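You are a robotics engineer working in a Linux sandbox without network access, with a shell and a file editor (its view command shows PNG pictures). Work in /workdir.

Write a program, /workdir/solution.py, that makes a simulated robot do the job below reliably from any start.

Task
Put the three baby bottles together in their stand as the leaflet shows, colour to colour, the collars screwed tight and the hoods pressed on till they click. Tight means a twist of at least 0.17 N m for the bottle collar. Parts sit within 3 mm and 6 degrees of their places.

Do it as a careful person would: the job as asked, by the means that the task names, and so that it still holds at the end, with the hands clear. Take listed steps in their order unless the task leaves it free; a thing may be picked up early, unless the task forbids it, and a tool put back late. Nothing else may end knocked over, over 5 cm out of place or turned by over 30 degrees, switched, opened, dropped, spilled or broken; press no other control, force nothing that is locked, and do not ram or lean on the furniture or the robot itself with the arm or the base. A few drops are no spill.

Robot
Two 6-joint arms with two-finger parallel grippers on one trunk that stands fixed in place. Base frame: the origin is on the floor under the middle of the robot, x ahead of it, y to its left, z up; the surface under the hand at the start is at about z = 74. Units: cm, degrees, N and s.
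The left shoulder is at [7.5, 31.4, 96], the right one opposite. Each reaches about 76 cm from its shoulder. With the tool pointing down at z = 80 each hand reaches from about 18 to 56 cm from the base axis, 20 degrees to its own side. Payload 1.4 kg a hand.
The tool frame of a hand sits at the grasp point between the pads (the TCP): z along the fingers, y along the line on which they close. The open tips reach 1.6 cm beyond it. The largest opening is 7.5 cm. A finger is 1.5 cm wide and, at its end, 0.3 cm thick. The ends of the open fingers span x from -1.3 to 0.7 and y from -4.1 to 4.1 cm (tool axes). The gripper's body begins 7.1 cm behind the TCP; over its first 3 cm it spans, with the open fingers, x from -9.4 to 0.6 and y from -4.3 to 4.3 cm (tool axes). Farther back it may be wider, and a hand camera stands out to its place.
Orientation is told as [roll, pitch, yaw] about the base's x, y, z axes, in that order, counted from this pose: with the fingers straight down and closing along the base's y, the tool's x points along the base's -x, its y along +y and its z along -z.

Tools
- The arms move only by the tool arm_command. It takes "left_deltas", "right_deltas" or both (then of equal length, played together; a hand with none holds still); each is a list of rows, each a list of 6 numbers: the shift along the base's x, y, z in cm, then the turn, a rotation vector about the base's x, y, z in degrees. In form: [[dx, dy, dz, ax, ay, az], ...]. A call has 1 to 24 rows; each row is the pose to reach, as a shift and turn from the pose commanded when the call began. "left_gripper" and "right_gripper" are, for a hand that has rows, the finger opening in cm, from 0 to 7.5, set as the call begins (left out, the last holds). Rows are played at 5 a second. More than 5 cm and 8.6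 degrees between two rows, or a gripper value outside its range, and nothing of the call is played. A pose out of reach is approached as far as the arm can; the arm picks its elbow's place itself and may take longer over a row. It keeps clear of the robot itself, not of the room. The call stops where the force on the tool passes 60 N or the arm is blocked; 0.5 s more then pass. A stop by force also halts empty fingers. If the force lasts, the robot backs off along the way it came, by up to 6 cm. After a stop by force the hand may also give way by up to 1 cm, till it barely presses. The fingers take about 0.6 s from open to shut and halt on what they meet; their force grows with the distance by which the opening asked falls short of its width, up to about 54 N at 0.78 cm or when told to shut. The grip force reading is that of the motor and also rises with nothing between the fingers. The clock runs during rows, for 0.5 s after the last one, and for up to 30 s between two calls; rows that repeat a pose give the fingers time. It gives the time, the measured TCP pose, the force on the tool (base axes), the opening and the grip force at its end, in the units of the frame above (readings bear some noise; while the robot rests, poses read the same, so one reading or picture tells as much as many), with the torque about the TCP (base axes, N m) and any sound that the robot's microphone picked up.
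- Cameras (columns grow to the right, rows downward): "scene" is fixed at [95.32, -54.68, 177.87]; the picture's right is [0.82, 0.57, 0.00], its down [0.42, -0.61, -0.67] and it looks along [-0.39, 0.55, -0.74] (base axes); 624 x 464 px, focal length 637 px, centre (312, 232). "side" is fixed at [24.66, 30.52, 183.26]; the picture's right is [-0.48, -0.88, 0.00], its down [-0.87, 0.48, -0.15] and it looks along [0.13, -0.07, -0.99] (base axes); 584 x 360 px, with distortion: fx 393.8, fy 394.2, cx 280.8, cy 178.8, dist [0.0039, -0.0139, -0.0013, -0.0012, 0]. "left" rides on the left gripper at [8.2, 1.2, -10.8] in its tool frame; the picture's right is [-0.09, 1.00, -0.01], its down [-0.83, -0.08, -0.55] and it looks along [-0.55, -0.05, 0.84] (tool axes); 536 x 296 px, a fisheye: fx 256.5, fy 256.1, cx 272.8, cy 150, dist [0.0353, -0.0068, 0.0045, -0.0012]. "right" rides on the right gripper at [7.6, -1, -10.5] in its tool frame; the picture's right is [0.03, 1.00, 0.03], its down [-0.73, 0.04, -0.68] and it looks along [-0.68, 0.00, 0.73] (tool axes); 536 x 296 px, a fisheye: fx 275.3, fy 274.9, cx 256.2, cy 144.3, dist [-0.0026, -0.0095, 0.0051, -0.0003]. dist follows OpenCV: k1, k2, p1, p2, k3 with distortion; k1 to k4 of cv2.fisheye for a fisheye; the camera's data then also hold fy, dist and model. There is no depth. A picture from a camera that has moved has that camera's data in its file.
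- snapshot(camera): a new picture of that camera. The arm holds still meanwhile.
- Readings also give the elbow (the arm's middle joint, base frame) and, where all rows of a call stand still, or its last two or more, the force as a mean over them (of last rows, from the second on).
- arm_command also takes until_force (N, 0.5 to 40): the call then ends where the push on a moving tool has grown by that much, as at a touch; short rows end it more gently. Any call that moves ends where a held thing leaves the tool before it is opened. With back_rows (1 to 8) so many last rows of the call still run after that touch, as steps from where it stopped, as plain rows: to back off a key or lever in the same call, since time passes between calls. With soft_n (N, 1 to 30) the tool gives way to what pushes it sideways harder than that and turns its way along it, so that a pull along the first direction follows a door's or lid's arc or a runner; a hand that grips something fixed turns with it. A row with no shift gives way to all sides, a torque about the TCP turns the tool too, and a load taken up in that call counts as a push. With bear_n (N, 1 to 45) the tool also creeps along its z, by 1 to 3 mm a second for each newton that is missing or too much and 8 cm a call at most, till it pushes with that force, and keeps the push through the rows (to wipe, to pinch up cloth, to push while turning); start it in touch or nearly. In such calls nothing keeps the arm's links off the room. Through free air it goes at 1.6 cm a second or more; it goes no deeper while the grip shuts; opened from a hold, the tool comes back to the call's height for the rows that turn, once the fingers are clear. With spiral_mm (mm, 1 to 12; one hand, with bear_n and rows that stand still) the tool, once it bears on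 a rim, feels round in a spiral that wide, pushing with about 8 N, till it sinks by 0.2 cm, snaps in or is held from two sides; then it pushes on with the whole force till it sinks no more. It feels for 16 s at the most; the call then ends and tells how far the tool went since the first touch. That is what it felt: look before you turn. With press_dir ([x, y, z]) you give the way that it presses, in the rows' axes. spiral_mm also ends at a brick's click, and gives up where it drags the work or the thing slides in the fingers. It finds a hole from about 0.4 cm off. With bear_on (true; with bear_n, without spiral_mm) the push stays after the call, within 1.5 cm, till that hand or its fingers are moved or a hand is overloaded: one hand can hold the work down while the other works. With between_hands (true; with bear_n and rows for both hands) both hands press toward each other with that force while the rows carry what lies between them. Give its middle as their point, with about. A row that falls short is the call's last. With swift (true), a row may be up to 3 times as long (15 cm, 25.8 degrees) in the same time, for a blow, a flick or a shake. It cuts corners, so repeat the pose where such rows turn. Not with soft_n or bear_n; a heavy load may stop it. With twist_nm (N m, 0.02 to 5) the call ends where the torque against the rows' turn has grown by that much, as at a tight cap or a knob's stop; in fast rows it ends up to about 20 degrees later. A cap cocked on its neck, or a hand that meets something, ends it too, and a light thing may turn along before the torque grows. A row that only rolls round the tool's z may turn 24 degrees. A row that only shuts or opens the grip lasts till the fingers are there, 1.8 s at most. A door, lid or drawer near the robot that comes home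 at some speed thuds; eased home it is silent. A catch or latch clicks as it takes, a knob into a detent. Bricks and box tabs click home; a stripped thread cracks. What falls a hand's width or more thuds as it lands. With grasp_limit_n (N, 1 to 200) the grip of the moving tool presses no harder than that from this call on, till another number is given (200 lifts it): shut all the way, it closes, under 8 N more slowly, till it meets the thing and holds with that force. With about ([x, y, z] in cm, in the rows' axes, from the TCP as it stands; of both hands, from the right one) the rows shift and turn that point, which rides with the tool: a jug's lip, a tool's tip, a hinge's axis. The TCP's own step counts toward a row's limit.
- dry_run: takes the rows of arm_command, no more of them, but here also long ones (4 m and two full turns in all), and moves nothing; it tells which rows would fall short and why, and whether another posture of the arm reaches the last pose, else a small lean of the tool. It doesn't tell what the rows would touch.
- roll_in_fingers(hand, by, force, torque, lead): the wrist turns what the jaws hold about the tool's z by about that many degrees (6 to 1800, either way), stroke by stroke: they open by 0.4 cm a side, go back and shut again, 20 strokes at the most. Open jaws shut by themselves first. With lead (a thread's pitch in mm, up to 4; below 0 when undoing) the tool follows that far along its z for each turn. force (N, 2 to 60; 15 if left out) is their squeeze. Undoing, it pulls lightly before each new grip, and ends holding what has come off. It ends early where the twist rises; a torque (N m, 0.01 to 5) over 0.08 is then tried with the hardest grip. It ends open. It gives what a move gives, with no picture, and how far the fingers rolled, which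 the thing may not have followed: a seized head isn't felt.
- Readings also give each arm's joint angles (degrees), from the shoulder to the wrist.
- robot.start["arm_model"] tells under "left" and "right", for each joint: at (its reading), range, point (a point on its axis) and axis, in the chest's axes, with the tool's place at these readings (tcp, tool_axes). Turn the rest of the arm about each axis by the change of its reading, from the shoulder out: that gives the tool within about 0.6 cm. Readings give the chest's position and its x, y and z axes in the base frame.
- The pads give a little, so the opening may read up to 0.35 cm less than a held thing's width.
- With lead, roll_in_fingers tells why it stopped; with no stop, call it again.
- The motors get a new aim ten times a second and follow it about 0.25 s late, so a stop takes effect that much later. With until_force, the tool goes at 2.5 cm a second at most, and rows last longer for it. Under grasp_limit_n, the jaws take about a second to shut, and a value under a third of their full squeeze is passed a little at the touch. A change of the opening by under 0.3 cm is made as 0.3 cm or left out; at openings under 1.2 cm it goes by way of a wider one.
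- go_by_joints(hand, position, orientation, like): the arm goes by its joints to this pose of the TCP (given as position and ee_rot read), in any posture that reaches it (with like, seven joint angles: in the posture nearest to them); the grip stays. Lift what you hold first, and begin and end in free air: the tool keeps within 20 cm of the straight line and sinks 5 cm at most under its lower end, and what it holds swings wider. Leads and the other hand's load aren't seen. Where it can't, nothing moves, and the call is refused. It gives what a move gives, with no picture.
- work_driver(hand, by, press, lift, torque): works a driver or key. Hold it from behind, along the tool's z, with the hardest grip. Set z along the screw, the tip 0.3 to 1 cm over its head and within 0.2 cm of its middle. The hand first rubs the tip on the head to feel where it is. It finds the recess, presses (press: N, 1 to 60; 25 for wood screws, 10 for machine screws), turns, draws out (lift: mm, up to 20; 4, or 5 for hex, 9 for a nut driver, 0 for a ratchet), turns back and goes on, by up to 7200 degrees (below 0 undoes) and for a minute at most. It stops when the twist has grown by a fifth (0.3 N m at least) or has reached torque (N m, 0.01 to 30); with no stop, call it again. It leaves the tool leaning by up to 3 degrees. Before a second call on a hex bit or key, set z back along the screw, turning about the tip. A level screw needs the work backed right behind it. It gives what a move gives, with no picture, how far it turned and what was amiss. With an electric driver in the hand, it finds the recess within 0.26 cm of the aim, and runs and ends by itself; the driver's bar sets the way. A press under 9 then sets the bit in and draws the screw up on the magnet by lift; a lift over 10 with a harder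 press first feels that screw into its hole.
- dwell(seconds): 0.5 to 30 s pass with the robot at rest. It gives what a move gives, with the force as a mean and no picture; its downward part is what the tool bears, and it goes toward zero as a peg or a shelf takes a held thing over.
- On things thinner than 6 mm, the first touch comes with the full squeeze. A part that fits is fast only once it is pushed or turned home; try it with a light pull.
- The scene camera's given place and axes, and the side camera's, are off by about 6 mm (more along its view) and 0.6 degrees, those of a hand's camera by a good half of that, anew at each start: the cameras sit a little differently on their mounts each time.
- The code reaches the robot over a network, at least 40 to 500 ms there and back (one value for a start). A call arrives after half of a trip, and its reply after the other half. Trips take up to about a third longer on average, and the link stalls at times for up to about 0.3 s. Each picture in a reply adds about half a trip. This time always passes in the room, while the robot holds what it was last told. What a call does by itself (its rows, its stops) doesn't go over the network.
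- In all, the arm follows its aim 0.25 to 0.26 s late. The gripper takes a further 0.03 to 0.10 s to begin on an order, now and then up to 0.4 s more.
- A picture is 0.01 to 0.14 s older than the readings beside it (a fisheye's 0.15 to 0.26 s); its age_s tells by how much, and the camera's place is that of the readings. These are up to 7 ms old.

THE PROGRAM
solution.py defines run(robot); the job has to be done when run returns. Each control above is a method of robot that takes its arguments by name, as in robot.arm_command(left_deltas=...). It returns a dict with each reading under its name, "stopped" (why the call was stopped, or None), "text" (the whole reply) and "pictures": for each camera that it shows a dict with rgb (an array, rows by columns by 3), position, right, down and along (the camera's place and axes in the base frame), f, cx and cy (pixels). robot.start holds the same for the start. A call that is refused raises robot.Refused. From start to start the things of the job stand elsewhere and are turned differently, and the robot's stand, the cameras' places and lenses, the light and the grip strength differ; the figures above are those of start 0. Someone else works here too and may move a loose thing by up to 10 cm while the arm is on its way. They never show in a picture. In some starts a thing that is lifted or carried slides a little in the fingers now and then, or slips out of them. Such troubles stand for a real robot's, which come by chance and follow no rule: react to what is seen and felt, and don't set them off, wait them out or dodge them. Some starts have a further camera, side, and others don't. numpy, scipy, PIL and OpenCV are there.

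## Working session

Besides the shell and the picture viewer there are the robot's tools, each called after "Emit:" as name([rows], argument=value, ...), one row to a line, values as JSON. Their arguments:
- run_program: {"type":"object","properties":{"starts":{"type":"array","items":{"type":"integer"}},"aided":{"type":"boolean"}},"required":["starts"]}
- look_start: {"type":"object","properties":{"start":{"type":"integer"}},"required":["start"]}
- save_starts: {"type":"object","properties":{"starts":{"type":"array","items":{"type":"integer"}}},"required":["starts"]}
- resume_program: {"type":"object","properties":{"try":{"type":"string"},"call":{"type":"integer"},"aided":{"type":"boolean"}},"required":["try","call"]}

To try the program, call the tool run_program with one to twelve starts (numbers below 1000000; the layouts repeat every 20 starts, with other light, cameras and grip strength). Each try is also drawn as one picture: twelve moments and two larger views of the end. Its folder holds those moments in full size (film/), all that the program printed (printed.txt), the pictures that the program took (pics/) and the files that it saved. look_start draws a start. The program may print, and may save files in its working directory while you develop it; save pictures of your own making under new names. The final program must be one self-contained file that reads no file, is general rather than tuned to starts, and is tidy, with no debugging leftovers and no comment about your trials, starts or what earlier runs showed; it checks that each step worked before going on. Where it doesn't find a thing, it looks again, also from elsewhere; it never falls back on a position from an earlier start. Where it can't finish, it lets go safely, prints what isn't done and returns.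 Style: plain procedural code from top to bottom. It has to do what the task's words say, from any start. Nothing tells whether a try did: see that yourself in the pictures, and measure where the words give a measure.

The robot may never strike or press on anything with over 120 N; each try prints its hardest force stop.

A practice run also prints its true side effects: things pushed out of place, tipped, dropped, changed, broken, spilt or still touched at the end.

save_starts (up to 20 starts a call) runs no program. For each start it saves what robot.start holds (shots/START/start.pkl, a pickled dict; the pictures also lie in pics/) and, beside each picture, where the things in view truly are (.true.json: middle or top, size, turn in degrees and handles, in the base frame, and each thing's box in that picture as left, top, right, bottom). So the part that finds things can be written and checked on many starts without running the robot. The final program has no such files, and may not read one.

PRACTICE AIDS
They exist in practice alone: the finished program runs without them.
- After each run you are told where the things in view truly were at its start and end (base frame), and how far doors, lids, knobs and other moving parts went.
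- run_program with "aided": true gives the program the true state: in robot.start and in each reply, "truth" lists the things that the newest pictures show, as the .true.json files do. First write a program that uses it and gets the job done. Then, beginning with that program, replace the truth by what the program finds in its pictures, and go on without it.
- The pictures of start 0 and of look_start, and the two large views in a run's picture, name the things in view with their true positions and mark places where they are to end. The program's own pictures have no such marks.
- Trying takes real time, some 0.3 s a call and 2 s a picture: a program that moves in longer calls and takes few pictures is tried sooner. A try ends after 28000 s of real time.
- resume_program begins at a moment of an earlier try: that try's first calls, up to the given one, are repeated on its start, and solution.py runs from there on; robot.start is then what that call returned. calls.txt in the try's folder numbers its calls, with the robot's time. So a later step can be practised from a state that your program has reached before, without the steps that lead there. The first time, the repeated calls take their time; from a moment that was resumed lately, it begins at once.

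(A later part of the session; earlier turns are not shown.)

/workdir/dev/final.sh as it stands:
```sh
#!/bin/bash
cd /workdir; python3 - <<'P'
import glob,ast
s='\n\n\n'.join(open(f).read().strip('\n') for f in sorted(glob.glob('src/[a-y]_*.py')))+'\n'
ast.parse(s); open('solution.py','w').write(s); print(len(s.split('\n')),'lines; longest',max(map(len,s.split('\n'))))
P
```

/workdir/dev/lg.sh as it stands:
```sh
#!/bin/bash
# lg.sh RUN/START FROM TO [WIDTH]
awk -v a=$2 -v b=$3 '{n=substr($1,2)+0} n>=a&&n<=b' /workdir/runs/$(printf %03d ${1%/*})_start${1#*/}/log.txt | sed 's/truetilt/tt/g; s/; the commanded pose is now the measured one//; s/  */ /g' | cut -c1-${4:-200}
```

```bash
cd /workdir && export OMP_NUM_THREADS=1 && bash dev/lg.sh 36/83 100 135 200; for k in col tea hoo; do python3 dev/bias.py $k 36 | tail -8; done; ls tries 2>/dev/null | tail -3; ls
```

```text
[100 130] look l pbot:88 pven:84 | pbot at [23.14 50.36 0. ] tilt 0.3 err [ 1.01 -0.02 0. ] tt 0 inhand [ 0.67 -0.04 8.31] 5.8
[100 130] -> pbot at [23.14 50.36 0. ] tilt 0.3 err [ 1.01 -0.02 0. ] tt 0 inhand [ 0.67 -0.04 8.31] 5.8 left tcp [23. 50.26 8.33] F [-3.5, -3.2, 0.0] M [0.0, -0.11, -0.02] w 5.01 g 13.2
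[102 132] look l gbot:88 pbot:76 pven:82 | pbot at [23.19 50.24 6.27] tilt 0.4 err [0.98 0.07 0.07] tt 0 inhand [ 0.67 -0.04 8.3 ] 5.8
[102 132] refit True 0.76->0.76 [0. 0. 0.] 0.0 pbot at [23.19 50.24 6.27] tilt 0.4 err [0.98 0.07 0.07] tt 0 inhand [ 0.67 -0.04 8.3 ] 5.8
[102 132] -> pbot at [23.19 50.24 6.27] tilt 0.4 err [0.98 0.07 0.07] tt 0 inhand [ 0.67 -0.04 8.3 ] 5.8
[102 132] lower pbot pink 
[104 137] look l gcol:98 pcol:100 ttea:90 ttea:82 ttea:98 ybot:96 pbot:88 | pbot at [40.08 12.03 5.19] tilt 0.2 err [ 0.59 -0.09 -0.01] tt 0 inhand [ 0.68 -0.03 8.31] 5.9
[106 138] look l gcol:98 pcol:98 ttea:89 ttea:83 ttea:94 ybot:94 pbot:86 | pbot at [40.47 11.84 4.09] tilt 0.9 err [ 0.58 -0.22 0.09] tt 1 inhand [ 0.69 -0.04 8.32] 5.9
[107 139] settle 0.08 1 [-0.08 -0.02 0.18] [-0.05 0.02 0.09]
[108 139] look l gcol:96 pcol:100 ttea:92 ttea:88 ttea:96 ybot:95 pbot:86 | pbot at [40.55 11.94 3.84] tilt 0.8 err [ 0.67 -0.23 -0.06] tt 1 inhand [ 0.69 -0.04 8.31] 5.9
[111 142] settle 0.11 3 [ 0.43 -0.16 0.97] [ 0.03 0.06 -0.11]
[112 143] went_down pbot pink 
[113 143] look l gcol:99 pcol:85 ttea:95 ttea:92 ttea:100 ybot:89 pbot:91 | pbot at [40.42 12.02 0.85] tilt 0.0 err [ 0.72 -0.18 0.05] tt 0 inhand [ 0.67 -0.03 8.31] 5.8
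[113 143] -> pbot at [40.42 12.02 0.85] tilt 0.0 err [ 0.72 -0.18 0.05] tt 0 inhand [ 0.67 -0.03 8.31] 5.8 over 0.07 off [0.13 0.01]
[113 143] -> pbot at [40.42 12.02 0.85] tilt 0.0 err [ 0.72 -0.18 0.05] tt 0 inhand [ 0.67 -0.03 8.31] 5.8 seat [40.29 12.01 0.78] left tcp [40.29 12.13 9.18] F [-0.2, 0.0, 2.2] M [0.05, 0.05, 0.0] w 
[114 145] check_seated pbot pink 
[116 146] look l gcol:97 pcol:100 ghoo:100 yhoo:100 phoo:100 ttea:93 ttea:79 ttea:100 ybot:96 pbot:88
[116 146] -> pbot at [40.33 12.02 0.78] tilt 0.0 err [ 0.63 -0.18 -0.02] tt 0
[116 146] fit_part vent green real 471 cpu 83
[116 146] pick left gven 0.64 0.45 
[118 151] look l gven:87 yven:99
[118 151] take_hold left gven 0.64 0.45 
[120 152] look l gven:89 yven:98
[121 153] settle 0.15 1 [0.16 0.03 0.06] [-0.04 -0.06 -0.07]
[123 156] look l gven:100 yven:100 | gven at [47.34 60.56 10.12] tilt 0.1 err [ 1.05 -0.14 0.12] tt 0 inhand [ 0.45 -0. 2.1 ] 25.5
[123 156] -> gven at [47.34 60.56 10.12] tilt 0.1 err [ 1.05 -0.14 0.12] tt 0 inhand [ 0.45 -0. 2.1 ] 25.5 left tcp [46.93 60.26 12.2 ] F [-0.1, 0.8, 0.2] M [-0.01, 0.02, 0.02] w 1.65 g 7.8
[125 159] look l gven:89 | gven at [47.38 60.6 19.49] tilt 0.6 err [ 1.01 -0.18 0.09] tt 0 inhand [ 0.45 -0. 2.08] 24.9
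[125 159] refit True 0.89->0.89 [0. 0. 0.] 0.0 gven at [47.38 60.6 19.49] tilt 0.6 err [ 1.01 -0.18 0.09] tt 0 inhand [ 0.45 -0. 2.08] 24.9
[125 159] -> gven at [47.38 60.6 19.49] tilt 0.6 err [ 1.01 -0.18 0.09] tt 0 inhand [ 0.45 -0. 2.08] 24.9
[125 159] lower gven green 
[126 159] !! arm_command ['heard: thud, thud', 'stopped in row 14 (left hand): the held thing left the tool']
[128 165] TROUBLE stopped in row 14 (left hand): the held thing left the tool gven at [47.22 37.23 24.4 ] tilt 2.9 err [ 5.37 -11.27 14.4 ] tt 0 inhand [ 0.45 -0. 2.08] 24.9
[128 165] NOTE Trying again: stopped in row 14 (left hand): the held thing left the tool.
[128 165] NOTE Trying again: the green vent has slipped out.
[128 165] survey 
85: p11(1.2,0.1) p22(-1.0,1.1) p18(0.5,0.2) 
86: p22(-1.2,-1.3) p10(-1.7,-0.6) p10(0.9,0.1) 
87: p10(-0.5,-0.8) p10(-2.0,-0.4) p15(0.5,0.1) 
91: p18(0.7,-0.8) p10(0.5,-0.5) p18(0.2,-0.5) 
94: p29(0.6,0.5) p22(-0.5,0.6) p18(-1.0,-0.3) 
-20 16 19 [-0.3 -0.1] [0.9 0.6]
16 26 13 [-0.2 -0.2] [0.6 0.6]
26 60 1 [0.6 0.5] [0. 0.]
85: p10(-1.7,0.6) p11(-1.6,0.4) p10(-0.3,0.1) 
86: p14(-1.4,-1.3) p26(-1.7,-0.2) p10(-0.3,0.5) 
87: p9(0.1,0.4) p9(0.2,0.7) p10(-0.0,0.2) 
91: p8(0.1,-1.2) p9(0.1,0.1) p13(0.5,-0.6) 
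94: p29(0.3,-0.1) p17(-1.9,-0.1) p10(-1.2,0.0) 
-20 16 27 [-0.1  0.1] [0.7 0.6]
16 26 3 [-0.8  0. ] [0.8 0.1]
26 60 3 [-0.7 -0.2] [0.8 0. ]
85: p10(-0.3,-1.2) p14(0.3,0.3) p37(-0.3,-0.8) 
86: p18(0.1,-0.6) p11(-0.2,-0.2) p26(0.2,0.2) 
87: p10(-1.0,-0.2) p34(-0.4,-0.5) p27(-0.3,0.5) 
91: p30(0.9,-0.5) p38(0.3,-0.8) p38(-0.5,-0.2) 
94: p31(-0.1,-1.5) p25(-0.4,-0.4) p34(0.5,0.2) 
-20 16 12 [-0.3 -0.2] [0.4 0.6]
16 26 5 [0.3 0.1] [0.5 0.5]
26 60 16 [-0.1 -0.2] [0.4 0.6]
dev
pics
runs
shots
solution.py
src
start0
tmp/workdir/dev/bias.py:16: DeprecationWarning: Arrays of 2-dimensional vectors are deprecated. Use arrays of 3-dimensional vectors instead. (deprecated in NumPy 2.0)
  e=((g(N[0])-g(N[1]))-(at-seat))[:2]; al=np.array(r['pictures']['left']['along'][:2]); al/=np.linalg.norm(al); e=10*np.array([e@al,np.cross(al,e)])
/workdir/dev/bias.py:16: DeprecationWarning: Arrays of 2-dimensional vectors are deprecated. Use arrays of 3-dimensional vectors instead. (deprecated in NumPy 2.0)
  e=((g(N[0])-g(N[1]))-(at-seat))[:2]; al=np.array(r['pictures']['left']['along'][:2]); al/=np.linalg.norm(al); e=10*np.array([e@al,np.cross(al,e)])
/workdir/dev/bias.py:16: DeprecationWarning: Arrays of 2-dimensional vectors are deprecated. Use arrays of 3-dimensional vectors instead. (deprecated in NumPy 2.0)
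  e=((g(N[0])-g(N[1]))-(at-seat))[:2]; al=np.array(r['pictures']['left']['along'][:2]); al/=np.linalg.norm(al); e=10*np.array([e@al,np.cross(al,e)])
```

```bash
cd /workdir && bash dev/final.sh && cp solution.py tmp/sol_37.py && rm -rf tmp/src_37 && cp -r src tmp/src_37
```

```text
2011 lines; longest 129
```

Emit:
run_program(starts=[100,101,102,103,104,105,106,107,108,109,110,111])

```text
start 100: the program ran to its end; ended at 1185 s after 907 calls; force stops 0; side effects: none; picture: runs/037_start100/film.png
truly, at the start (base frame, cm): bottle stand middle [43.0, 29.2, 75.7], turned -83.0 degrees; vented baby bottle middle [31.8, 44.2, 80.1], turned -93.0 degrees; vent tube middle [40.8, 52.7, 80.4], turned 99.0 degrees; latex teat middle [55.7, -3.7, 75.9], turned -58.0 degrees; vented baby bottle middle [29.1, 54.9, 80.1], turned -68.0 degrees; vent tube middle [41.1, 59.2, 80.4], turned 161.0 degrees; latex teat middle [33.0, -2.4, 75.9], turned -85.0 degrees; vented baby bottle middle [25.9, 64.5, 80.1], turned -68.0 degrees; vent tube middle [41.3, 65.7, 80.4], turned -18.0 degrees; latex teat middle [50.0, 6.3, 75.9], turned -71.0 degrees; bottle collar middle [41.0, 8.1, 75.0], turned -64.0 degrees; bottle hood middle [58.0, -12.2, 76.4], turned -104.0 degrees; bottle collar middle [44.9, -4.2, 75.0], turned -93.0 degrees; bottle hood middle [49.3, -16.8, 76.4], turned -123.0 degrees; bottle collar middle [39.3, -14.4, 75.0], turned -68.0 degrees; bottle hood middle [33.0, 5.9, 76.4], turned -90.0 degrees
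truly, at the end (base frame, cm): bottle stand middle [42.8, 29.2, 75.7], turned -83.0 degrees; vented baby bottle middle [41.8, 37.6, 80.9], turned -149.0 degrees; vent tube middle [41.8, 37.6, 83.4], turned 30.0 degrees; latex teat middle [43.8, 20.7, 89.1], turned 4.0 degrees; vented baby bottle middle [42.7, 29.3, 80.9], turned -158.0 degrees; vent tube middle [42.6, 29.3, 83.4], turned 111.0 degrees; latex teat middle [41.8, 37.6, 89.1], turned -69.0 degrees; vented baby bottle middle [43.8, 20.7, 80.9], turned -130.0 degrees; vent tube middle [43.8, 20.7, 83.4], turned -36.0 degrees; latex teat middle [42.6, 29.4, 89.1], turned -60.0 degrees; bottle collar middle [41.8, 37.6, 86.7], turned 118.0 degrees; bottle hood middle [41.8, 37.6, 89.4], turned -34.0 degrees; bottle collar middle [42.7, 29.3, 86.7], turned 120.0 degrees; bottle hood middle [42.7, 29.3, 89.4], turned -76.0 degrees; bottle collar middle [43.8, 20.7, 86.7], turned -165.0 degrees; bottle hood middle [43.8, 20.7, 89.4], turned -96.0 degrees
Trying again: the pink hood is not where it was.

start 101: the program ran to its end; ended at 991 s after 810 calls; force stops 0; side effects: none; picture: runs/037_start101/film.png
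truly, at the start (base frame, cm): bottle stand middle [45.0, 19.5, 76.0], turned -111.0 degrees; vented baby bottle middle [35.0, 65.5, 80.4], turned -113.0 degrees; vent tube middle [46.3, 48.8, 80.8], turned 125.0 degrees; latex teat middle [29.0, 9.8, 76.2], turned -63.0 degrees; vented baby bottle middle [28.7, 44.3, 80.4], turned -109.0 degrees; vent tube middle [45.7, 61.8, 80.8], turned 73.0 degrees; latex teat middle [31.1, -8.3, 76.2], turned -75.0 degrees; vented baby bottle middle [31.0, 52.0, 80.4], turned -75.0 degrees; vent tube middle [46.0, 55.3, 80.8], turned 52.0 degrees; latex teat middle [32.4, -13.7, 76.2], turned -65.0 degrees; bottle collar middle [41.3, -9.3, 75.4], turned -134.0 degrees; bottle hood middle [50.0, 2.7, 76.8], turned -58.0 degrees; bottle collar middle [36.6, -17.4, 75.4], turned -102.0 degrees; bottle hood middle [57.2, -2.1, 76.8], turned -78.0 degrees; bottle collar middle [41.7, -0.7, 75.4], turned -76.0 degrees; bottle hood middle [50.6, -7.4, 76.8], turned -84.0 degrees
truly, at the end (base frame, cm): bottle stand middle [44.9, 19.5, 76.0], turned -111.0 degrees; vented baby bottle middle [47.8, 27.5, 81.2], turned -142.0 degrees; vent tube middle [47.8, 27.4, 83.8], turned 120.0 degrees; latex teat middle [47.8, 27.5, 89.4], turned -2.0 degrees; vented baby bottle middle [44.9, 19.7, 81.2], turned 154.0 degrees; vent tube middle [44.9, 19.7, 83.8], turned 43.0 degrees; latex teat middle [44.9, 19.6, 89.4], turned -14.0 degrees; vented baby bottle middle [41.8, 11.6, 81.2], turned -100.0 degrees; vent tube middle [41.7, 11.6, 83.8], turned 67.0 degrees; latex teat middle [41.8, 11.6, 89.4], turned 37.0 degrees; bottle collar middle [47.8, 27.5, 87.0], turned 112.0 degrees; bottle hood middle [47.8, 27.5, 89.7], turned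 -59.0 degrees; bottle collar middle [44.9, 19.7, 87.0], turned 145.0 degrees; bottle hood middle [44.9, 19.7, 89.7], turned -46.0 degrees; bottle collar middle [41.8, 11.6, 87.0], turned -177.0 degrees; bottle hood middle [41.8, 11.6, 89.7], turned -71.0 degrees

start 102: the program ran to its end; ended at 1172 s after 829 calls; force stops 0; side effects: none; picture: runs/037_start102/film.png
truly, at the start (base frame, cm): bottle stand middle [44.4, 17.1, 75.0], turned -93.0 degrees; vented baby bottle middle [43.1, 51.1, 79.4], turned -141.0 degrees; vent tube middle [60.4, 44.5, 79.7], turned 140.0 degrees; latex teat middle [32.7, -5.5, 75.2], turned -101.0 degrees; vented baby bottle middle [46.5, 42.1, 79.4], turned -100.0 degrees; vent tube middle [57.9, 57.2, 79.7], turned -99.0 degrees; latex teat middle [36.3, -11.9, 75.2], turned -92.0 degrees; vented baby bottle middle [31.9, 29.2, 79.4], turned -94.0 degrees; vent tube middle [59.1, 50.9, 79.7], turned 144.0 degrees; latex teat middle [30.4, -18.3, 75.2], turned -74.0 degrees; bottle collar middle [44.8, -8.7, 74.3], turned -76.0 degrees; bottle hood middle [56.5, -5.1, 75.7], turned -107.0 degrees; bottle collar middle [45.8, -1.6, 74.3], turned -121.0 degrees; bottle hood middle [52.3, -21.5, 75.7], turned -86.0 degrees; bottle collar middle [41.2, -24.6, 74.3], turned -55.0 degrees; bottle hood middle [57.2, 7.0, 75.7], turned -92.0 degrees
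truly, at the end (base frame, cm): bottle stand middle [44.5, 17.2, 75.0], turned -93.0 degrees; vented baby bottle middle [44.8, 25.6, 80.2], turned -151.0 degrees; vent tube middle [44.8, 25.7, 82.7], turned 159.0 degrees; latex teat middle [44.8, 25.6, 88.4], turned -25.0 degrees; vented baby bottle middle [44.3, 17.1, 80.2], turned -140.0 degrees; vent tube middle [44.3, 17.1, 82.7], turned -117.0 degrees; latex teat middle [44.3, 17.1, 88.4], turned -28.0 degrees; vented baby bottle middle [44.1, 8.7, 80.2], turned -175.0 degrees; vent tube middle [44.1, 8.6, 82.7], turned 57.0 degrees; latex teat middle [44.1, 8.7, 88.4], turned -82.0 degrees; bottle collar middle [44.8, 25.6, 85.9], turned -177.0 degrees; bottle hood middle [44.8, 25.6, 88.6], turned -97.0 degrees; bottle collar middle [44.3, 17.1, 85.9], turned 98.0 degrees; bottle hood middle [44.3, 17.1, 88.6], turned -18.0 degrees; bottle collar middle [44.1, 8.7, 85.9], turned 147.0 degrees; bottle hood middle [44.1, 8.7, 88.6], turned -125.0 degrees

start 103: the program ran to its end; ended at 1299 s after 814 calls; force stops 0; side effects: none; picture: runs/037_start103/film.png
truly, at the start (base frame, cm): bottle stand middle [41.1, 20.5, 76.1], turned -100.0 degrees; vented baby bottle middle [35.4, 60.2, 80.5], turned -128.0 degrees; vent tube middle [46.2, 60.8, 80.8], turned -34.0 degrees; latex teat middle [30.0, 8.3, 76.3], turned -89.0 degrees; vented baby bottle middle [25.5, 32.8, 80.5], turned -102.0 degrees; vent tube middle [44.0, 54.7, 80.8], turned 63.0 degrees; latex teat middle [30.3, 2.3, 76.3], turned -123.0 degrees; vented baby bottle middle [22.1, 50.4, 80.5], turned -98.0 degrees; vent tube middle [41.7, 48.6, 80.8], turned -149.0 degrees; latex teat middle [31.4,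 -18.3, 76.3], turned -79.0 degrees; bottle collar middle [38.4, -1.4, 75.4], turned -105.0 degrees; bottle hood middle [52.7, -14.2, 76.8], turned -63.0 degrees; bottle collar middle [44.3, -19.5, 75.4], turned -65.0 degrees; bottle hood middle [59.4, 4.1, 76.8], turned -85.0 degrees; bottle collar middle [41.2, -8.2, 75.4], turned -90.0 degrees; bottle hood middle [55.5, -4.3, 76.8], turned -77.0 degrees
truly, at the end (base frame, cm): bottle stand middle [41.1, 20.5, 76.1], turned -100.0 degrees; vented baby bottle middle [42.6, 29.0, 81.3], turned -152.0 degrees; vent tube middle [42.6, 28.9, 83.8], turned -51.0 degrees; latex teat middle [42.6, 28.9, 89.5], turned -25.0 degrees; vented baby bottle middle [41.1, 20.6, 81.3], turned -115.0 degrees; vent tube middle [41.2, 20.5, 83.8], turned 53.0 degrees; latex teat middle [41.2, 20.5, 89.5], turned -56.0 degrees; vented baby bottle middle [39.6, 12.3, 81.3], turned -161.0 degrees; vent tube middle [39.6, 12.3, 83.8], turned -174.0 degrees; latex teat middle [39.6, 12.3, 89.5], turned -17.0 degrees; bottle collar middle [42.6, 29.0, 87.1], turned 134.0 degrees; bottle hood middle [42.6, 29.0, 89.8], turned 9.0 degrees; bottle collar middle [41.1, 20.6, 87.1], turned -144.0 degrees; bottle hood middle [41.1, 20.6, 89.8], turned -74.0 degrees; bottle collar middle [39.6, 12.3, 87.1], turned 138.0 degrees; bottle hood middle [39.6, 12.3, 89.8], turned -54.0 degrees

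start 104: the program ran to its end; ended at 1055 s after 835 calls; force stops 0; side effects: none; picture: runs/037_start104/film.png
truly, at the start (base frame, cm): bottle stand middle [45.9, 29.1, 76.1], turned -100.0 degrees; vented baby bottle middle [33.9, 59.2, 80.5], turned -103.0 degrees; vent tube middle [54.1, 50.0, 80.9], turned 22.0 degrees; latex teat middle [34.2, 16.6, 76.3], turned -125.0 degrees; vented baby bottle middle [29.8, 38.1, 80.5], turned -72.0 degrees; vent tube middle [49.8, 55.0, 80.9], turned 10.0 degrees; latex teat middle [32.9, 1.9, 76.3], turned -44.0 degrees; vented baby bottle middle [28.8, 54.0, 80.5], turned -58.0 degrees; vent tube middle [45.6, 59.9, 80.9], turned 132.0 degrees; latex teat middle [29.0, -5.3, 76.3], turned -58.0 degrees; bottle collar middle [43.4, -17.4, 75.5], turned -103.0 degrees; bottle hood middle [54.2, -16.8, 76.8], turned -85.0 degrees; bottle collar middle [43.6, -6.3, 75.5], turned -117.0 degrees; bottle hood middle [44.5, 3.0, 76.8], turned -68.0 degrees; bottle collar middle [38.3, -0.7, 75.5], turned -107.0 degrees; bottle hood middle [51.2, -3.0, 76.8], turned -90.0 degrees
truly, at the end (base frame, cm): bottle stand middle [45.9, 29.1, 76.1], turned -99.0 degrees; vented baby bottle middle [47.3, 37.4, 81.3], turned -158.0 degrees; vent tube middle [47.3, 37.4, 83.9], turned -6.0 degrees; vented baby bottle middle [45.9, 29.1, 81.3], turned -126.0 degrees; vent tube middle [46.0, 29.1, 83.9], turned -9.0 degrees; latex teat middle [46.0, 29.0, 89.5], turned 16.0 degrees; vented baby bottle middle [44.4, 20.7, 81.3], turned -125.0 degrees; vent tube middle [44.3, 20.7, 83.9], turned 86.0 degrees; latex teat middle [44.3, 20.7, 89.5], turned -15.0 degrees; bottle collar middle [47.3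, 37.4, 87.1], turned 150.0 degrees; bottle hood middle [47.3, 37.4, 89.8], turned 2.0 degrees; bottle collar middle [45.9, 29.1, 87.1], turned 131.0 degrees; bottle hood middle [45.9, 29.1, 89.8], turned -35.0 degrees; bottle collar middle [44.4, 20.7, 87.1], turned 21.0 degrees; bottle hood middle [44.4, 20.7, 89.8], turned -63.0 degrees; drying stand middle [49.8, 54.9, 79.4], turned -50.0 degrees

start 105: the program ran to its end; ended at 1333 s after 949 calls; force stops 0; side effects: none; picture: runs/037_start105/film.png
truly, at the start (base frame, cm): bottle stand middle [42.7, 12.9, 76.6], turned -99.0 degrees; vented baby bottle middle [36.3, 44.2, 81.0], turned -125.0 degrees; vent tube middle [49.9, 53.7, 81.3], turned -114.0 degrees; latex teat middle [29.6, 0.0, 76.8], turned -93.0 degrees; vented baby bottle middle [38.8, 55.6, 81.0], turned -76.0 degrees; vent tube middle [48.7, 47.3, 81.3], turned -27.0 degrees; latex teat middle [28.6, -6.9, 76.8], turned -118.0 degrees; vented baby bottle middle [36.3, 36.7, 81.0], turned -66.0 degrees; vent tube middle [47.5, 40.9, 81.3], turned -131.0 degrees; latex teat middle [28.9, -13.2, 76.8], turned -85.0 degrees; bottle collar middle [37.2, -24.4, 75.9], turned -88.0 degrees; bottle hood middle [62.4, -16.6, 77.3], turned -111.0 degrees; bottle collar middle [32.0, 7.0, 75.9], turned -111.0 degrees; bottle hood middle [39.7, -9.0, 77.3], turned -108.0 degrees; bottle collar middle [36.6, -14.3, 75.9], turned -76.0 degrees; bottle hood middle [52.6, -10.9, 77.3], turned -103.0 degrees
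truly, at the end (base frame, cm): bottle stand middle [42.7, 13.0, 76.6], turned -99.0 degrees; vented baby bottle middle [44.0, 21.3, 81.8], turned -139.0 degrees; vent tube middle [44.1, 21.4, 84.3], turned -110.0 degrees; latex teat middle [44.2, 21.4, 90.0], turned -15.0 degrees; vented baby bottle middle [42.6, 13.1, 81.8], turned -143.0 degrees; vent tube middle [42.5, 13.1, 84.3], turned -52.0 degrees; latex teat middle [42.5, 13.1, 90.0], turned -62.0 degrees; vented baby bottle middle [41.3, 4.7, 81.8], turned -113.0 degrees; vent tube middle [41.2, 4.7, 84.3], turned -169.0 degrees; latex teat middle [41.2, 4.7, 90.0], turned -43.0 degrees; bottle collar middle [44.0, 21.3, 87.6], turned -138.0 degrees; bottle hood middle [44.0, 21.3, 90.3], turned -32.0 degrees; bottle collar middle [42.6, 13.1, 87.6], turned 169.0 degrees; bottle hood middle [42.6, 13.1, 90.3], turned -83.0 degrees; bottle collar middle [41.3, 4.7, 87.6], turned 142.0 degrees; bottle hood middle [41.3, 4.7, 90.3], turned -98.0 degrees
Trying again: the yellow hood is not where it was.

start 106: the program ran to its end; ended at 1214 s after 922 calls; force stops 0; side effects: none; picture: runs/037_start106/film.png
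truly, at the start (base frame, cm): bottle stand middle [47.7, 21.3, 75.2], turned -129.0 degrees; vented baby bottle middle [31.7, 62.1, 79.6], turned -59.0 degrees; vent tube middle [53.9, 52.7, 79.9], turned -24.0 degrees; latex teat middle [56.6, -2.5, 75.4], turned -65.0 degrees; vented baby bottle middle [35.3, 30.9, 79.6], turned -72.0 degrees; vent tube middle [46.6, 41.9, 79.9], turned -157.0 degrees; latex teat middle [31.4, 0.1, 75.4], turned -81.0 degrees; vented baby bottle middle [30.0, 48.9, 79.6], turned -81.0 degrees; vent tube middle [50.2, 47.3, 79.9], turned -79.0 degrees; latex teat middle [49.3, -3.3, 75.4], turned -116.0 degrees; bottle collar middle [42.6, -8.8, 74.5], turned -79.0 degrees; bottle hood middle [51.1, -18.5, 75.9], turned -123.0 degrees; bottle collar middle [38.7, -0.4, 74.5], turned -88.0 degrees; bottle hood middle [34.5, -6.8, 75.9], turned -108.0 degrees; bottle collar middle [42.1, -21.0, 74.5], turned -44.0 degrees; bottle hood middle [33.9, -17.7, 75.9], turned -82.0 degrees
truly, at the end (base frame, cm): bottle stand middle [47.7, 21.3, 75.2], turned -129.0 degrees; vented baby bottle middle [53.0, 27.9, 80.4], turned -96.0 degrees; vent tube middle [53.0, 27.9, 82.9], turned -30.0 degrees; latex teat middle [42.1, 14.7, 88.6], turned 33.0 degrees; vented baby bottle middle [47.6, 21.3, 80.4], turned 15.0 degrees; vent tube middle [47.6, 21.3, 82.9], turned -138.0 degrees; latex teat middle [53.0, 27.9, 88.6], turned -13.0 degrees; vented baby bottle middle [42.2, 14.7, 80.4], turned -88.0 degrees; vent tube middle [42.1, 14.7, 82.9], turned -67.0 degrees; latex teat middle [47.5, 21.3, 88.6], turned -49.0 degrees; bottle collar middle [53.0, 27.9, 86.1], turned 161.0 degrees; bottle hood middle [53.0, 27.9, 88.8], turned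 -53.0 degrees; bottle collar middle [47.6, 21.3, 86.1], turned 107.0 degrees; bottle hood middle [47.6, 21.3, 88.8], turned -68.0 degrees; bottle collar middle [42.2, 14.7, 86.1], turned -86.0 degrees; bottle hood middle [42.2, 14.7, 88.8], turned -46.0 degrees

start 107: the program ran to its end; ended at 1274 s after 826 calls; force stops 0; side effects: none; picture: runs/037_start107/film.png
truly, at the start (base frame, cm): bottle stand middle [48.4, 19.2, 75.0], turned -103.0 degrees; vented baby bottle middle [31.3, 35.3, 79.4], turned -99.0 degrees; vent tube middle [54.2, 59.2, 79.8], turned 159.0 degrees; latex teat middle [26.3, 6.2, 75.2], turned -95.0 degrees; vented baby bottle middle [32.1, 46.7, 79.4], turned -99.0 degrees; vent tube middle [49.2, 47.1, 79.8], turned 91.0 degrees; latex teat middle [26.7, -9.3, 75.2], turned -50.0 degrees; vented baby bottle middle [30.0, 61.6, 79.4], turned -43.0 degrees; vent tube middle [51.7, 53.2, 79.8], turned -176.0 degrees; latex teat middle [26.4, -14.8, 75.2], turned -99.0 degrees; bottle collar middle [39.5, -21.2, 74.4], turned -95.0 degrees; bottle hood middle [40.0, -2.7, 75.8], turned -91.0 degrees; bottle collar middle [37.3, 6.3, 74.4], turned -120.0 degrees; bottle hood middle [55.7, -7.4, 75.8], turned -89.0 degrees; bottle collar middle [39.1, -10.6, 74.4], turned -92.0 degrees; bottle hood middle [57.6, 6.1, 75.8], turned -58.0 degrees
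truly, at the end (base frame, cm): bottle stand middle [48.0, 19.2, 75.0], turned -103.0 degrees; vented baby bottle middle [49.7, 27.4, 80.2], turned -64.0 degrees; vent tube middle [49.7, 27.4, 82.8], turned 170.0 degrees; latex teat middle [49.6, 27.4, 88.4], turned 13.0 degrees; vented baby bottle middle [47.9, 19.2, 80.2], turned -116.0 degrees; vent tube middle [47.8, 19.2, 82.8], turned 90.0 degrees; latex teat middle [47.8, 19.2, 88.4], turned 33.0 degrees; vented baby bottle middle [46.0, 10.9, 80.2], turned -135.0 degrees; vent tube middle [46.0, 10.9, 82.8], turned 132.0 degrees; latex teat middle [46.0, 10.9, 88.4], turned -46.0 degrees; bottle collar middle [49.7, 27.4, 86.0], turned 172.0 degrees; bottle hood middle [49.7, 27.4, 88.7], turned -49.0 degrees; bottle collar middle [47.9, 19.2, 86.0], turned 58.0 degrees; bottle hood middle [47.9, 19.2, 88.7], turned -66.0 degrees; bottle collar middle [46.0, 10.9, 86.0], turned 109.0 degrees; bottle hood middle [46.0, 10.9, 88.7], turned -105.0 degrees
Trying again: the green collar is not where it was.

start 108: the program ran to its end; ended at 1374 s after 901 calls; force stops 0; side effects: none; picture: runs/037_start108/film.png
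truly, at the start (base frame, cm): bottle stand middle [49.2, 22.7, 76.0], turned -93.0 degrees; vented baby bottle middle [37.0, 54.8, 80.4], turned -82.0 degrees; vent tube middle [53.0, 63.0, 80.8], turned 160.0 degrees; latex teat middle [28.9, 1.2, 76.2], turned -82.0 degrees; vented baby bottle middle [24.2, 33.5, 80.4], turned -95.0 degrees; vent tube middle [59.6, 51.8, 80.8], turned 74.0 degrees; latex teat middle [35.3, -4.4, 76.2], turned -62.0 degrees; vented baby bottle middle [30.3, 51.7, 80.4], turned -86.0 degrees; vent tube middle [56.3, 57.4, 80.8], turned 11.0 degrees; latex teat middle [34.4, -18.4, 76.2], turned -83.0 degrees; bottle collar middle [41.7, -5.9, 75.4], turned -95.0 degrees; bottle hood middle [39.5, 0.7, 76.7], turned -100.0 degrees; bottle collar middle [31.0, 9.2, 75.4], turned -125.0 degrees; bottle hood middle [62.7, -18.0, 76.7], turned -119.0 degrees; bottle collar middle [40.2, -16.7, 75.4], turned -95.0 degrees; bottle hood middle [49.8, -9.4, 76.7], turned -77.0 degrees
truly, at the end (base frame, cm): bottle stand middle [48.9, 22.9, 76.0], turned -93.0 degrees; vented baby bottle middle [49.3, 31.4, 81.2], turned -106.0 degrees; vent tube middle [49.3, 31.4, 83.8], turned 145.0 degrees; latex teat middle [49.3, 31.4, 89.4], turned -12.0 degrees; vented baby bottle middle [48.9, 23.0, 81.2], turned -69.0 degrees; vent tube middle [49.0, 22.9, 83.8], turned 75.0 degrees; latex teat middle [49.0, 22.9, 89.4], turned 51.0 degrees; vented baby bottle middle [48.4, 14.5, 81.2], turned -122.0 degrees; vent tube middle [48.3, 14.5, 83.8], turned 2.0 degrees; latex teat middle [48.3, 14.5, 89.4], turned 0.0 degrees; bottle collar middle [49.3, 31.4, 87.0], turned 141.0 degrees; bottle hood middle [49.3, 31.4, 89.7], turned -53.0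 degrees; bottle collar middle [48.9, 23.0, 87.0], turned 118.0 degrees; bottle hood middle [48.9, 23.0, 89.7], turned -56.0 degrees; bottle collar middle [48.4, 14.5, 87.0], turned 160.0 degrees; bottle hood middle [48.4, 14.5, 89.7], turned -40.0 degrees

start 109: the program ran to its end; ended at 1218 s after 819 calls; force stops 0; side effects: none; picture: runs/037_start109/film.png
truly, at the start (base frame, cm): bottle stand middle [47.2, 15.3, 76.4], turned -116.0 degrees; vented baby bottle middle [33.5, 40.8, 80.8], turned -119.0 degrees; vent tube middle [51.6, 51.2, 81.1], turned -134.0 degrees; latex teat middle [27.6, -2.5, 76.6], turned -84.0 degrees; vented baby bottle middle [32.3, 50.3, 80.8], turned -51.0 degrees; vent tube middle [46.7, 39.2, 81.1], turned 19.0 degrees; latex teat middle [54.1, -0.1, 76.6], turned -75.0 degrees; vented baby bottle middle [33.3, 60.1, 80.8], turned -79.0 degrees; vent tube middle [49.2, 45.2, 81.1], turned -40.0 degrees; latex teat middle [56.4, -13.9, 76.6], turned -118.0 degrees; bottle collar middle [30.1, 6.9, 75.7], turned -90.0 degrees; bottle hood middle [33.8, -14.1, 77.1], turned -116.0 degrees; bottle collar middle [43.2, -8.6, 75.7], turned -71.0 degrees; bottle hood middle [33.9, -5.1, 77.1], turned -100.0 degrees; bottle collar middle [41.4, -26.6, 75.7], turned -119.0 degrees; bottle hood middle [41.1, -2.8, 77.1], turned -66.0 degrees
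truly, at the end (base frame, cm): bottle stand middle [47.1, 15.4, 76.4], turned -116.0 degrees; vented baby bottle middle [50.7, 23.0, 81.6], turned -121.0 degrees; vent tube middle [50.8, 23.1, 84.1], turned -144.0 degrees; latex teat middle [50.8, 23.1, 89.8], turned -13.0 degrees; vented baby bottle middle [47.1, 15.4, 81.6], turned -95.0 degrees; vent tube middle [47.0, 15.3, 84.1], turned 16.0 degrees; latex teat middle [47.0, 15.3, 89.8], turned -72.0 degrees; vented baby bottle middle [43.3, 7.8, 81.6], turned -93.0 degrees; vent tube middle [43.4, 7.8, 84.1], turned -20.0 degrees; latex teat middle [43.4, 7.8, 89.8], turned 0.0 degrees; bottle collar middle [50.7, 23.0, 87.4], turned 148.0 degrees; bottle hood middle [50.7, 23.0, 90.1], turned -67.0 degrees; bottle collar middle [47.1, 15.4, 87.4], turned 165.0 degrees; bottle hood middle [47.1, 15.4, 90.1], turned -113.0 degrees; bottle collar middle [43.3, 7.8, 87.4], turned -171.0 degrees; bottle hood middle [43.3, 7.8, 90.1], turned -54.0 degrees

start 110: the program ran to its end; ended at 1182 s after 896 calls; force stops 0; side effects: none; picture: runs/037_start110/film.png
truly, at the start (base frame, cm): bottle stand middle [39.7, 22.9, 76.0], turned -105.0 degrees; vented baby bottle middle [22.0, 61.9, 80.4], turned -106.0 degrees; vent tube middle [52.2, 62.5, 80.7], turned -152.0 degrees; latex teat middle [27.3, 1.0, 76.2], turned -65.0 degrees; vented baby bottle middle [24.4, 52.3, 80.4], turned -84.0 degrees; vent tube middle [48.7, 57.0, 80.7], turned -162.0 degrees; latex teat middle [28.3, -12.3, 76.2], turned -77.0 degrees; vented baby bottle middle [30.8, 42.2, 80.4], turned -46.0 degrees; vent tube middle [45.2, 51.6, 80.7], turned 166.0 degrees; latex teat middle [38.9,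 4.5, 76.2], turned -104.0 degrees; bottle collar middle [43.0, -15.0, 75.3], turned -64.0 degrees; bottle hood middle [50.6, -3.6, 76.7], turned -97.0 degrees; bottle collar middle [41.2, -3.7, 75.3], turned -57.0 degrees; bottle hood middle [34.1, -17.8, 76.7], turned -110.0 degrees; bottle collar middle [28.0, 13.8, 75.3], turned -62.0 degrees; bottle hood middle [58.5, -9.7, 76.7], turned -60.0 degrees
truly, at the end (base frame, cm): bottle stand middle [39.6, 23.1, 76.0], turned -105.0 degrees; vented baby bottle middle [41.7, 31.2, 81.2], turned -147.0 degrees; vent tube middle [41.7, 31.1, 83.7], turned -166.0 degrees; latex teat middle [41.7, 31.1, 89.4], turned 9.0 degrees; vented baby bottle middle [39.7, 23.1, 81.2], turned -111.0 degrees; vent tube middle [39.6, 23.0, 83.7], turned -173.0 degrees; latex teat middle [37.4, 14.9, 89.4], turned -21.0 degrees; vented baby bottle middle [37.4, 14.9, 81.2], turned -96.0 degrees; vent tube middle [37.4, 14.9, 83.7], turned 141.0 degrees; latex teat middle [39.6, 23.0, 89.4], turned -52.0 degrees; bottle collar middle [41.7, 31.2, 86.9], turned -144.0 degrees; bottle hood middle [41.7, 31.2, 89.6], turned -58.0 degrees; bottle collar middle [39.7, 23.1, 86.9], turned -172.0 degrees; bottle hood middle [39.7, 23.1, 89.6], turned -67.0 degrees; bottle collar middle [37.4, 14.9, 86.9], turned -146.0 degrees; bottle hood middle [37.4, 14.9, 89.6], turned -22.0 degrees

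start 111: the program ran to its end; ended at 2095 s after 1390 calls; force stops 0; side effects: none; picture: runs/037_start111/film.png
truly, at the start (base frame, cm): bottle stand middle [49.7, 20.5, 75.3], turned -80.0 degrees; vented baby bottle middle [41.0, 68.7, 79.7], turned -103.0 degrees; vent tube middle [54.8, 61.8, 80.1], turned -22.0 degrees; latex teat middle [32.4, -0.2, 75.5], turned -62.0 degrees; vented baby bottle middle [31.1, 35.8, 79.7], turned -83.0 degrees; vent tube middle [53.3, 48.9, 80.1], turned -76.0 degrees; latex teat middle [36.0, -11.3, 75.5], turned -101.0 degrees; vented baby bottle middle [35.0, 50.5, 79.7], turned -79.0 degrees; vent tube middle [54.0, 55.3, 80.1], turned 146.0 degrees; latex teat middle [42.4, 2.4, 75.5], turned -113.0 degrees; bottle collar middle [45.0, -7.3, 74.7], turned -91.0 degrees; bottle hood middle [33.6, -22.2, 76.1], turned -93.0 degrees; bottle collar middle [42.7, -20.7, 74.7], turned -114.0 degrees; bottle hood middle [56.9, -5.1, 76.1], turned -67.0 degrees; bottle collar middle [32.6, 12.2, 74.7], turned -104.0 degrees; bottle hood middle [52.4, -12.1, 76.1], turned -89.0 degrees
truly, at the end (base frame, cm): bottle stand middle [49.6, 20.5, 75.3], turned -80.0 degrees; vented baby bottle middle [48.1, 28.8, 80.5], turned -104.0 degrees; vent tube middle [48.1, 28.8, 83.1], turned -3.0 degrees; latex teat middle [48.0, 28.8, 88.7], turned 22.0 degrees; vented baby bottle middle [30.9, 14.1, 76.1], turned 131.0 degrees; vent tube middle [29.0, 12.4, 76.0], turned 131.0 degrees; latex teat middle [51.1, 12.2, 88.7], turned -69.0 degrees; vented baby bottle middle [51.1, 12.2, 80.5], turned -137.0 degrees; vent tube middle [51.1, 12.2, 83.1], turned 96.0 degrees; latex teat middle [24.7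, 8.6, 75.9], turned 130.0 degrees; bottle collar middle [48.1, 28.8, 86.3], turned 174.0 degrees; bottle hood middle [33.6, -22.2, 76.1], turned -93.0 degrees; bottle collar middle [26.5, 10.3, 76.1], turned 134.0 degrees; bottle hood middle [56.9, -5.1, 76.1], turned -67.0 degrees; bottle collar middle [34.4, 10.7, 74.7], turned -108.0 degrees; bottle hood middle [52.4, -12.1, 76.1], turned -89.0 degrees
Trying again: stopped in row 7 (left hand): the held thing left the tool; the commanded pose is now the measured one.
Trying again: the yellow collar has slipped out.
Trying again: the yellow bottle cannot be found.
Trying again: the yellow bottle cannot be found.
Trying again: the yellow bottle cannot be found.
Trying again: the yellow bottle cannot be found.
Trying again: the yellow bottle cannot be found.
Trying again: the yellow bottle cannot be found.
Trying again: the yellow bottle cannot be found.
Not done: the bottle of the yellow bottle.
Not done: the collar of the yellow bottle.
Not done: the collar of the pink bottle.
Not done: the hood of the green bottle.
Not done: the hood of the yellow bottle.
Not done: the hood of the pink bottle.
```

```bash
cd /workdir && export OMP_NUM_THREADS=1 && cat dev/drops.py && python3 dev/drops.py 10 2>&1 | cut -c1-220 | tail -60; cat dev/hooks.py | head -150; cat dev/run_dev.py
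```

```text
import sys; sys.path.insert(0,'/workdir/dev')
from replay import *
tot=0
for d in sorted(glob.glob(W+'runs/0*_start*')):
    b=os.path.basename(d)
    if int(b[:3])<int(sys.argv[1]) or not os.path.exists(d+'/tape.pkl'): continue
    T=tape(b); tot+=len(T)>500
    for i,(name,k,r,n) in enumerate(T):
        if r and name=='arm_command' and 'left the tool' in str(r.get('stopped')):
            h='left' if 'left_deltas' in k else 'right'; D=np.array(k[h+'_deltas'])
            if np.abs(D[-1,:3]).max()<1.5: continue
            p=[t[2] for t in T[:i] if t[2] and h+'_position' in t[2]][-1]
            print(b,n,h,'w',p[h+'_gripper_width'],'from',p[h+'_position'],'at',r[h+'_position'],r.get('heard'),r['stopped'][:18],'of',len(D))
print(tot)
Traceback (most recent call last):
  File "/workdir/dev/drops.py", line 7, in <module>
    T=tape(b); tot+=len(T)>500
  File "/workdir/dev/replay.py", line 12, in tape
    for name,k,r,n in T:
        ^^^^^^^^^^
ValueError: not enough values to unpack (expected 4, got 3)
# ---------------- dev hooks
import pickle, time, os, traceback, copy, builtins
np.set_printoptions(precision=2,suppress=True,linewidth=200)
KIND={'bottle collar':'collar','bottle hood':'hood','latex teat':'teat','vent tube':'vent','vented baby bottle':'bottle','bottle stand':'stand'}
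MID={'collar':1.05,'hood':2.42,'teat':1.9,'vent':-3.6,'bottle':6.1,'stand':1.7}
DEV=dict(n=0,tape=[],depth=0,truth=None,t0=time.time())
def log(*a):
    with open('log.txt','a') as f: builtins.print('[%d %.0f]'%(DEV['n'],LINK['now']['t'] if 'now' in LINK else 0)+' '*DEV['depth'],*a,file=f)
def extra(S):
    return [l for l in S['text'].split('\n') if not any(l.startswith(k) for k in ('t:','left_','right_','chest','left joints','right joints'))]
def slim(r):
    r=dict(r); r['pictures']={c:{k:v for k,v in p.items() if k!='rgb'} for c,p in (r.get('pictures') or {}).items()}; return r
class Tap:
    def __init__(s,r): s._r=r; s.start=r.start; s.Refused=r.Refused; DEV['truth']=r.start.get('truth') or DEV['truth']; DEV.setdefault('z0',([t['foot_top_z'][0] for t in r.start.get('truth') or [] if t['name']=='bottle stand']+[74])[0]); DEV['tape'].append(('start',{},slim(r.start),DEV['n']))
    def __getattr__(s,name):
        def f(**k):
            try: r=getattr(s._r,name)(**k)
            except s.Refused as e: log('   !! REFUSED',name,e); DEV['tape'].append((name,k,None,DEV['n'])); raise
            DEV['n']+=1
            DEV['tape'].append((name,k,slim(r),DEV['n']))
            if r.get('truth'): DEV['truth']=r['truth']
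            if name!='snapshot' and (r.get('stopped') or extra(r)): log('   !!',name,extra(r))
            return r
        return f
def save(): pickle.dump(DEV['tape'],open('tape.pkl','wb'))
def checkpoint():
    os.makedirs('ck',exist_ok=True); DEV['done']=set(DONE); pickle.dump((ARM,THINGS,BELIEF,BOXES,STACKS,{k:slim(v) if k=='now' else v for k,v in LINK.items() if k!='robot'},{k:v for k,v in DEV.items() if k not in('tape','t0')}),open('ck/%d.pkl'%DEV['n'],'wb'))
def restore(blob,robot):
    A,Th,B,X,S,L,D=pickle.loads(blob); ARM.update(A); THINGS.extend(Th); BELIEF.update(B); BOXES.update(X); STACKS.update(S); LINK.update(L); DEV.update(D); DEV['depth']=0; DONE.update(D.get('done',()))
    for t in THINGS:
        if 'squash' not in t: s=t.get('gripped') and t['kind'] in SOFT; t.update(squash=.87 if s else 1,softness=.05 if s else 1e-4)
    for t in THINGS: t.setdefault('grasp_yaws',[]); t.setdefault('seat_yaws',[]); t.setdefault('spots',[]); t.setdefault('width',0)
    LINK.setdefault('surveys',1); LINK.setdefault('clicked',False); LINK['robot']=Tap(robot); LINK['now']=robot.start if 't' in robot.start else LINK['now']
def tv(th):
    L=[t for t in DEV['truth'] or [] if KIND.get(t['name'])==th['kind']]
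    if not L: return None
    a,A=world_pose(th); m=a+A[:,2]*MID[th['kind']]+DEV['z0']*UP; t=min(L,key=lambda t:np.linalg.norm(np.array(t['centre'])-m)); return t,m-t['centre']
def short(th): return th['colour'][0]+th['kind'][:3]
def tr(th):
    a,A=world_pose(th); x=tv(th); s='%s at %s tilt %.1f'%(short(th),a,np.degrees(np.arccos(min(1,A[2,2]))))
    if x: s+=' err %s truetilt %d'%(x[1],x[0]['tilt'])
    if th['holder']: s+=' inhand %s %.1f'%(th['at'],np.degrees(grip_pitch(th)))
    return s
def state(h):
    p,R=hand_pose(h); n=LINK['now']
    return '%s tcp %s F %s M %s w %.2f g %.1f'%(h,p,n[h+'_force'],n[h+'_moment'],n[h+'_gripper_width'],n[h+'_grip_force'])
def overlay(shot,tag='',sc=2,write=True):
    im=cv2.resize(shot['rgb'][...,::-1],None,fx=sc,fy=sc,interpolation=cv2.INTER_CUBIC); S=in_sight(shot,THINGS)
    for th,o,a in S:
        if unit(o+2*a[:,2])[2]<.3: continue
        for u in project(shot,visible_edges(shot,th,o,a,S)[0]): cv2.circle(im,tuple(np.round((u+.5)*sc-.5).astype(int)),1,{True:(0,0,255),False:(255,0,255),None:(255,255,0)}[th.get('seen')],-1)
    if write:
        os.makedirs('ov',exist_ok=True); cv2.imwrite('ov/%04d_%s%s.jpg'%(DEV['n'],shot['hand'],tag),im,[cv2.IMWRITE_JPEG_QUALITY,90])
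    return im
def fmt(x):
    if isinstance(x,dict): return short(x) if 'colour' in x else '{}'
    if isinstance(x,float): return '%.2f'%x
    if isinstance(x,np.ndarray): return str(x) if x.ndim==1 else 'R'
    if isinstance(x,(tuple,list)): return '('+' '.join(map(fmt,x))+')'
    return str(x)
def trace(nm,after=None,ck=False):
    if nm not in globals(): return
    fn=globals()[nm]
    def f(*a,**k):
        if ck and not DEV.get('replay'): checkpoint(); save()
        log(nm,*map(fmt,a),'real %.0f cpu %.0f'%(time.time()-DEV['t0'],time.process_time()) if ck else ''); DEV['depth']+=1
        try:
            r=fn(*a,**k)
            if after: log('->',after(r,*a))
            return r
        except Trouble as e:
            if not getattr(e,'logged',0): e.logged=1; log('TROUBLE',e,*[tr(x) for x in a if isinstance(x,dict) and 'index' in x])
            raise
        finally: DEV['depth']-=1
    globals()[nm]=f
_look=look
def look(hand,shot=None):
    s=_look(hand,shot)
    if DEV.get('overlay'): overlay(s)
    if any(t['shown'] for t in THINGS): log('look',hand[0],' '.join('%s:%s%.0f'%(short(t),{True:'',False:'X',None:'?'}[t['seen']],100*t['match']) for t in THINGS if t['seen'] is not None or t['match']),*['| '+tr(t) for t in held_by(hand)[:1]])
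    return s
trace('fit_part',ck=True)
for nm in ('pick','put_down'): trace(nm,lambda r,h,t,*a:tr(t))
trace('take_hold',lambda r,h,t,*a:tr(t)+' '+state(h))
for nm in ('lower','screw_down','tighten','press_home'): trace(nm,lambda r,t,c,*a:tr(t)+' seat %s '%seat(c,t['kind'])+state('left')+' || '+' '.join('%s%s'%(short(x),tv(x)[1]) for x in STACKS[c] if tv(x)))
trace('went_down',lambda r,t,c:('' if r else 'STUCK ')+tr(t)+' over %.2f off %s'%(over_seat(t),(world_pose(t)[0]-seat(c,t['kind']))[:2]))
trace('check_seated',lambda r,t,c,*a:tr(t))
trace('twist',lambda r,*a:str(r)+state('left')+state('right'))
trace('meeting_place',lambda r,*a:fmt(r))
trace('survey')
trace('find_lost',lambda r,*a:' '.join('%s:%s'%(short(t),'%.1f'%np.linalg.norm(tv(t)[1]) if t['shown'] and tv(t) else '-' if t['shown'] else 'LOST') for t in THINGS))
_fih=find_in_hand
def find_in_hand(shot,thing):
    a,p,m=thing['at'].copy(),grip_pitch(thing),thing['match']; r=_fih(shot,thing)
    log('SLID' if not r or np.abs(thing['at']-a).max()>.12 or abs(grip_pitch(thing)-p)>.03 else 'refit',r,'%.2f->%.2f'%(m,thing['match']),thing['at']-a,'%.1f'%np.degrees(grip_pitch(thing)-p),tr(thing)); return r
_settle=settle
def settle(hand,point,axes,within,lever=PAD,movable=1):
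    def e(): p,R=hand_pose(hand); return p+R@lever-point-axes@lever
    e0,n=e(),DEV['n']; _settle(hand,point,axes,within,lever,movable)
    if DEV['n']>n: log('settle',within,DEV['n']-n,e0,e())
_follow=follow
def follow(hand,path,opening=None):
    import sys as _s
    if _s._getframe(1).f_code.co_name=='travel' and _s._getframe(1).f_locals['spare']<-.3: log('NOTE tight way %s %.2f'%(hand,_s._getframe(1).f_locals['spare']),_s._getframe(2).f_code.co_name)
    _follow(hand,path,opening)
_run,_work=run,work
def run(robot):
  g=globals(); g['print']=lambda *a:log('NOTE',*a)
  try:
    if 'STATE' in g:
        import base64,zlib; keep={k:g[k] for k in('take_shot','observe_fingers','work')}
        def first():
            g.update(keep)
            if g.get('FRESH'): return work()
            while steps_left(): fit_part(*steps_left()[0])
        g.update(begin=lambda r:restore(zlib.decompress(base64.b64decode(STATE)),robot),take_shot=lambda h:0,observe_fingers=lambda s:0,work=first); _run(robot)
    else: _run(Tap(robot))
    log('DONE' if not steps_left() else 'NOTE unfinished','real %.0f'%(time.time()-DEV['t0']))
  except Exception: log(traceback.format_exc()[-900:])
  finally: save(); del g['print']
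```

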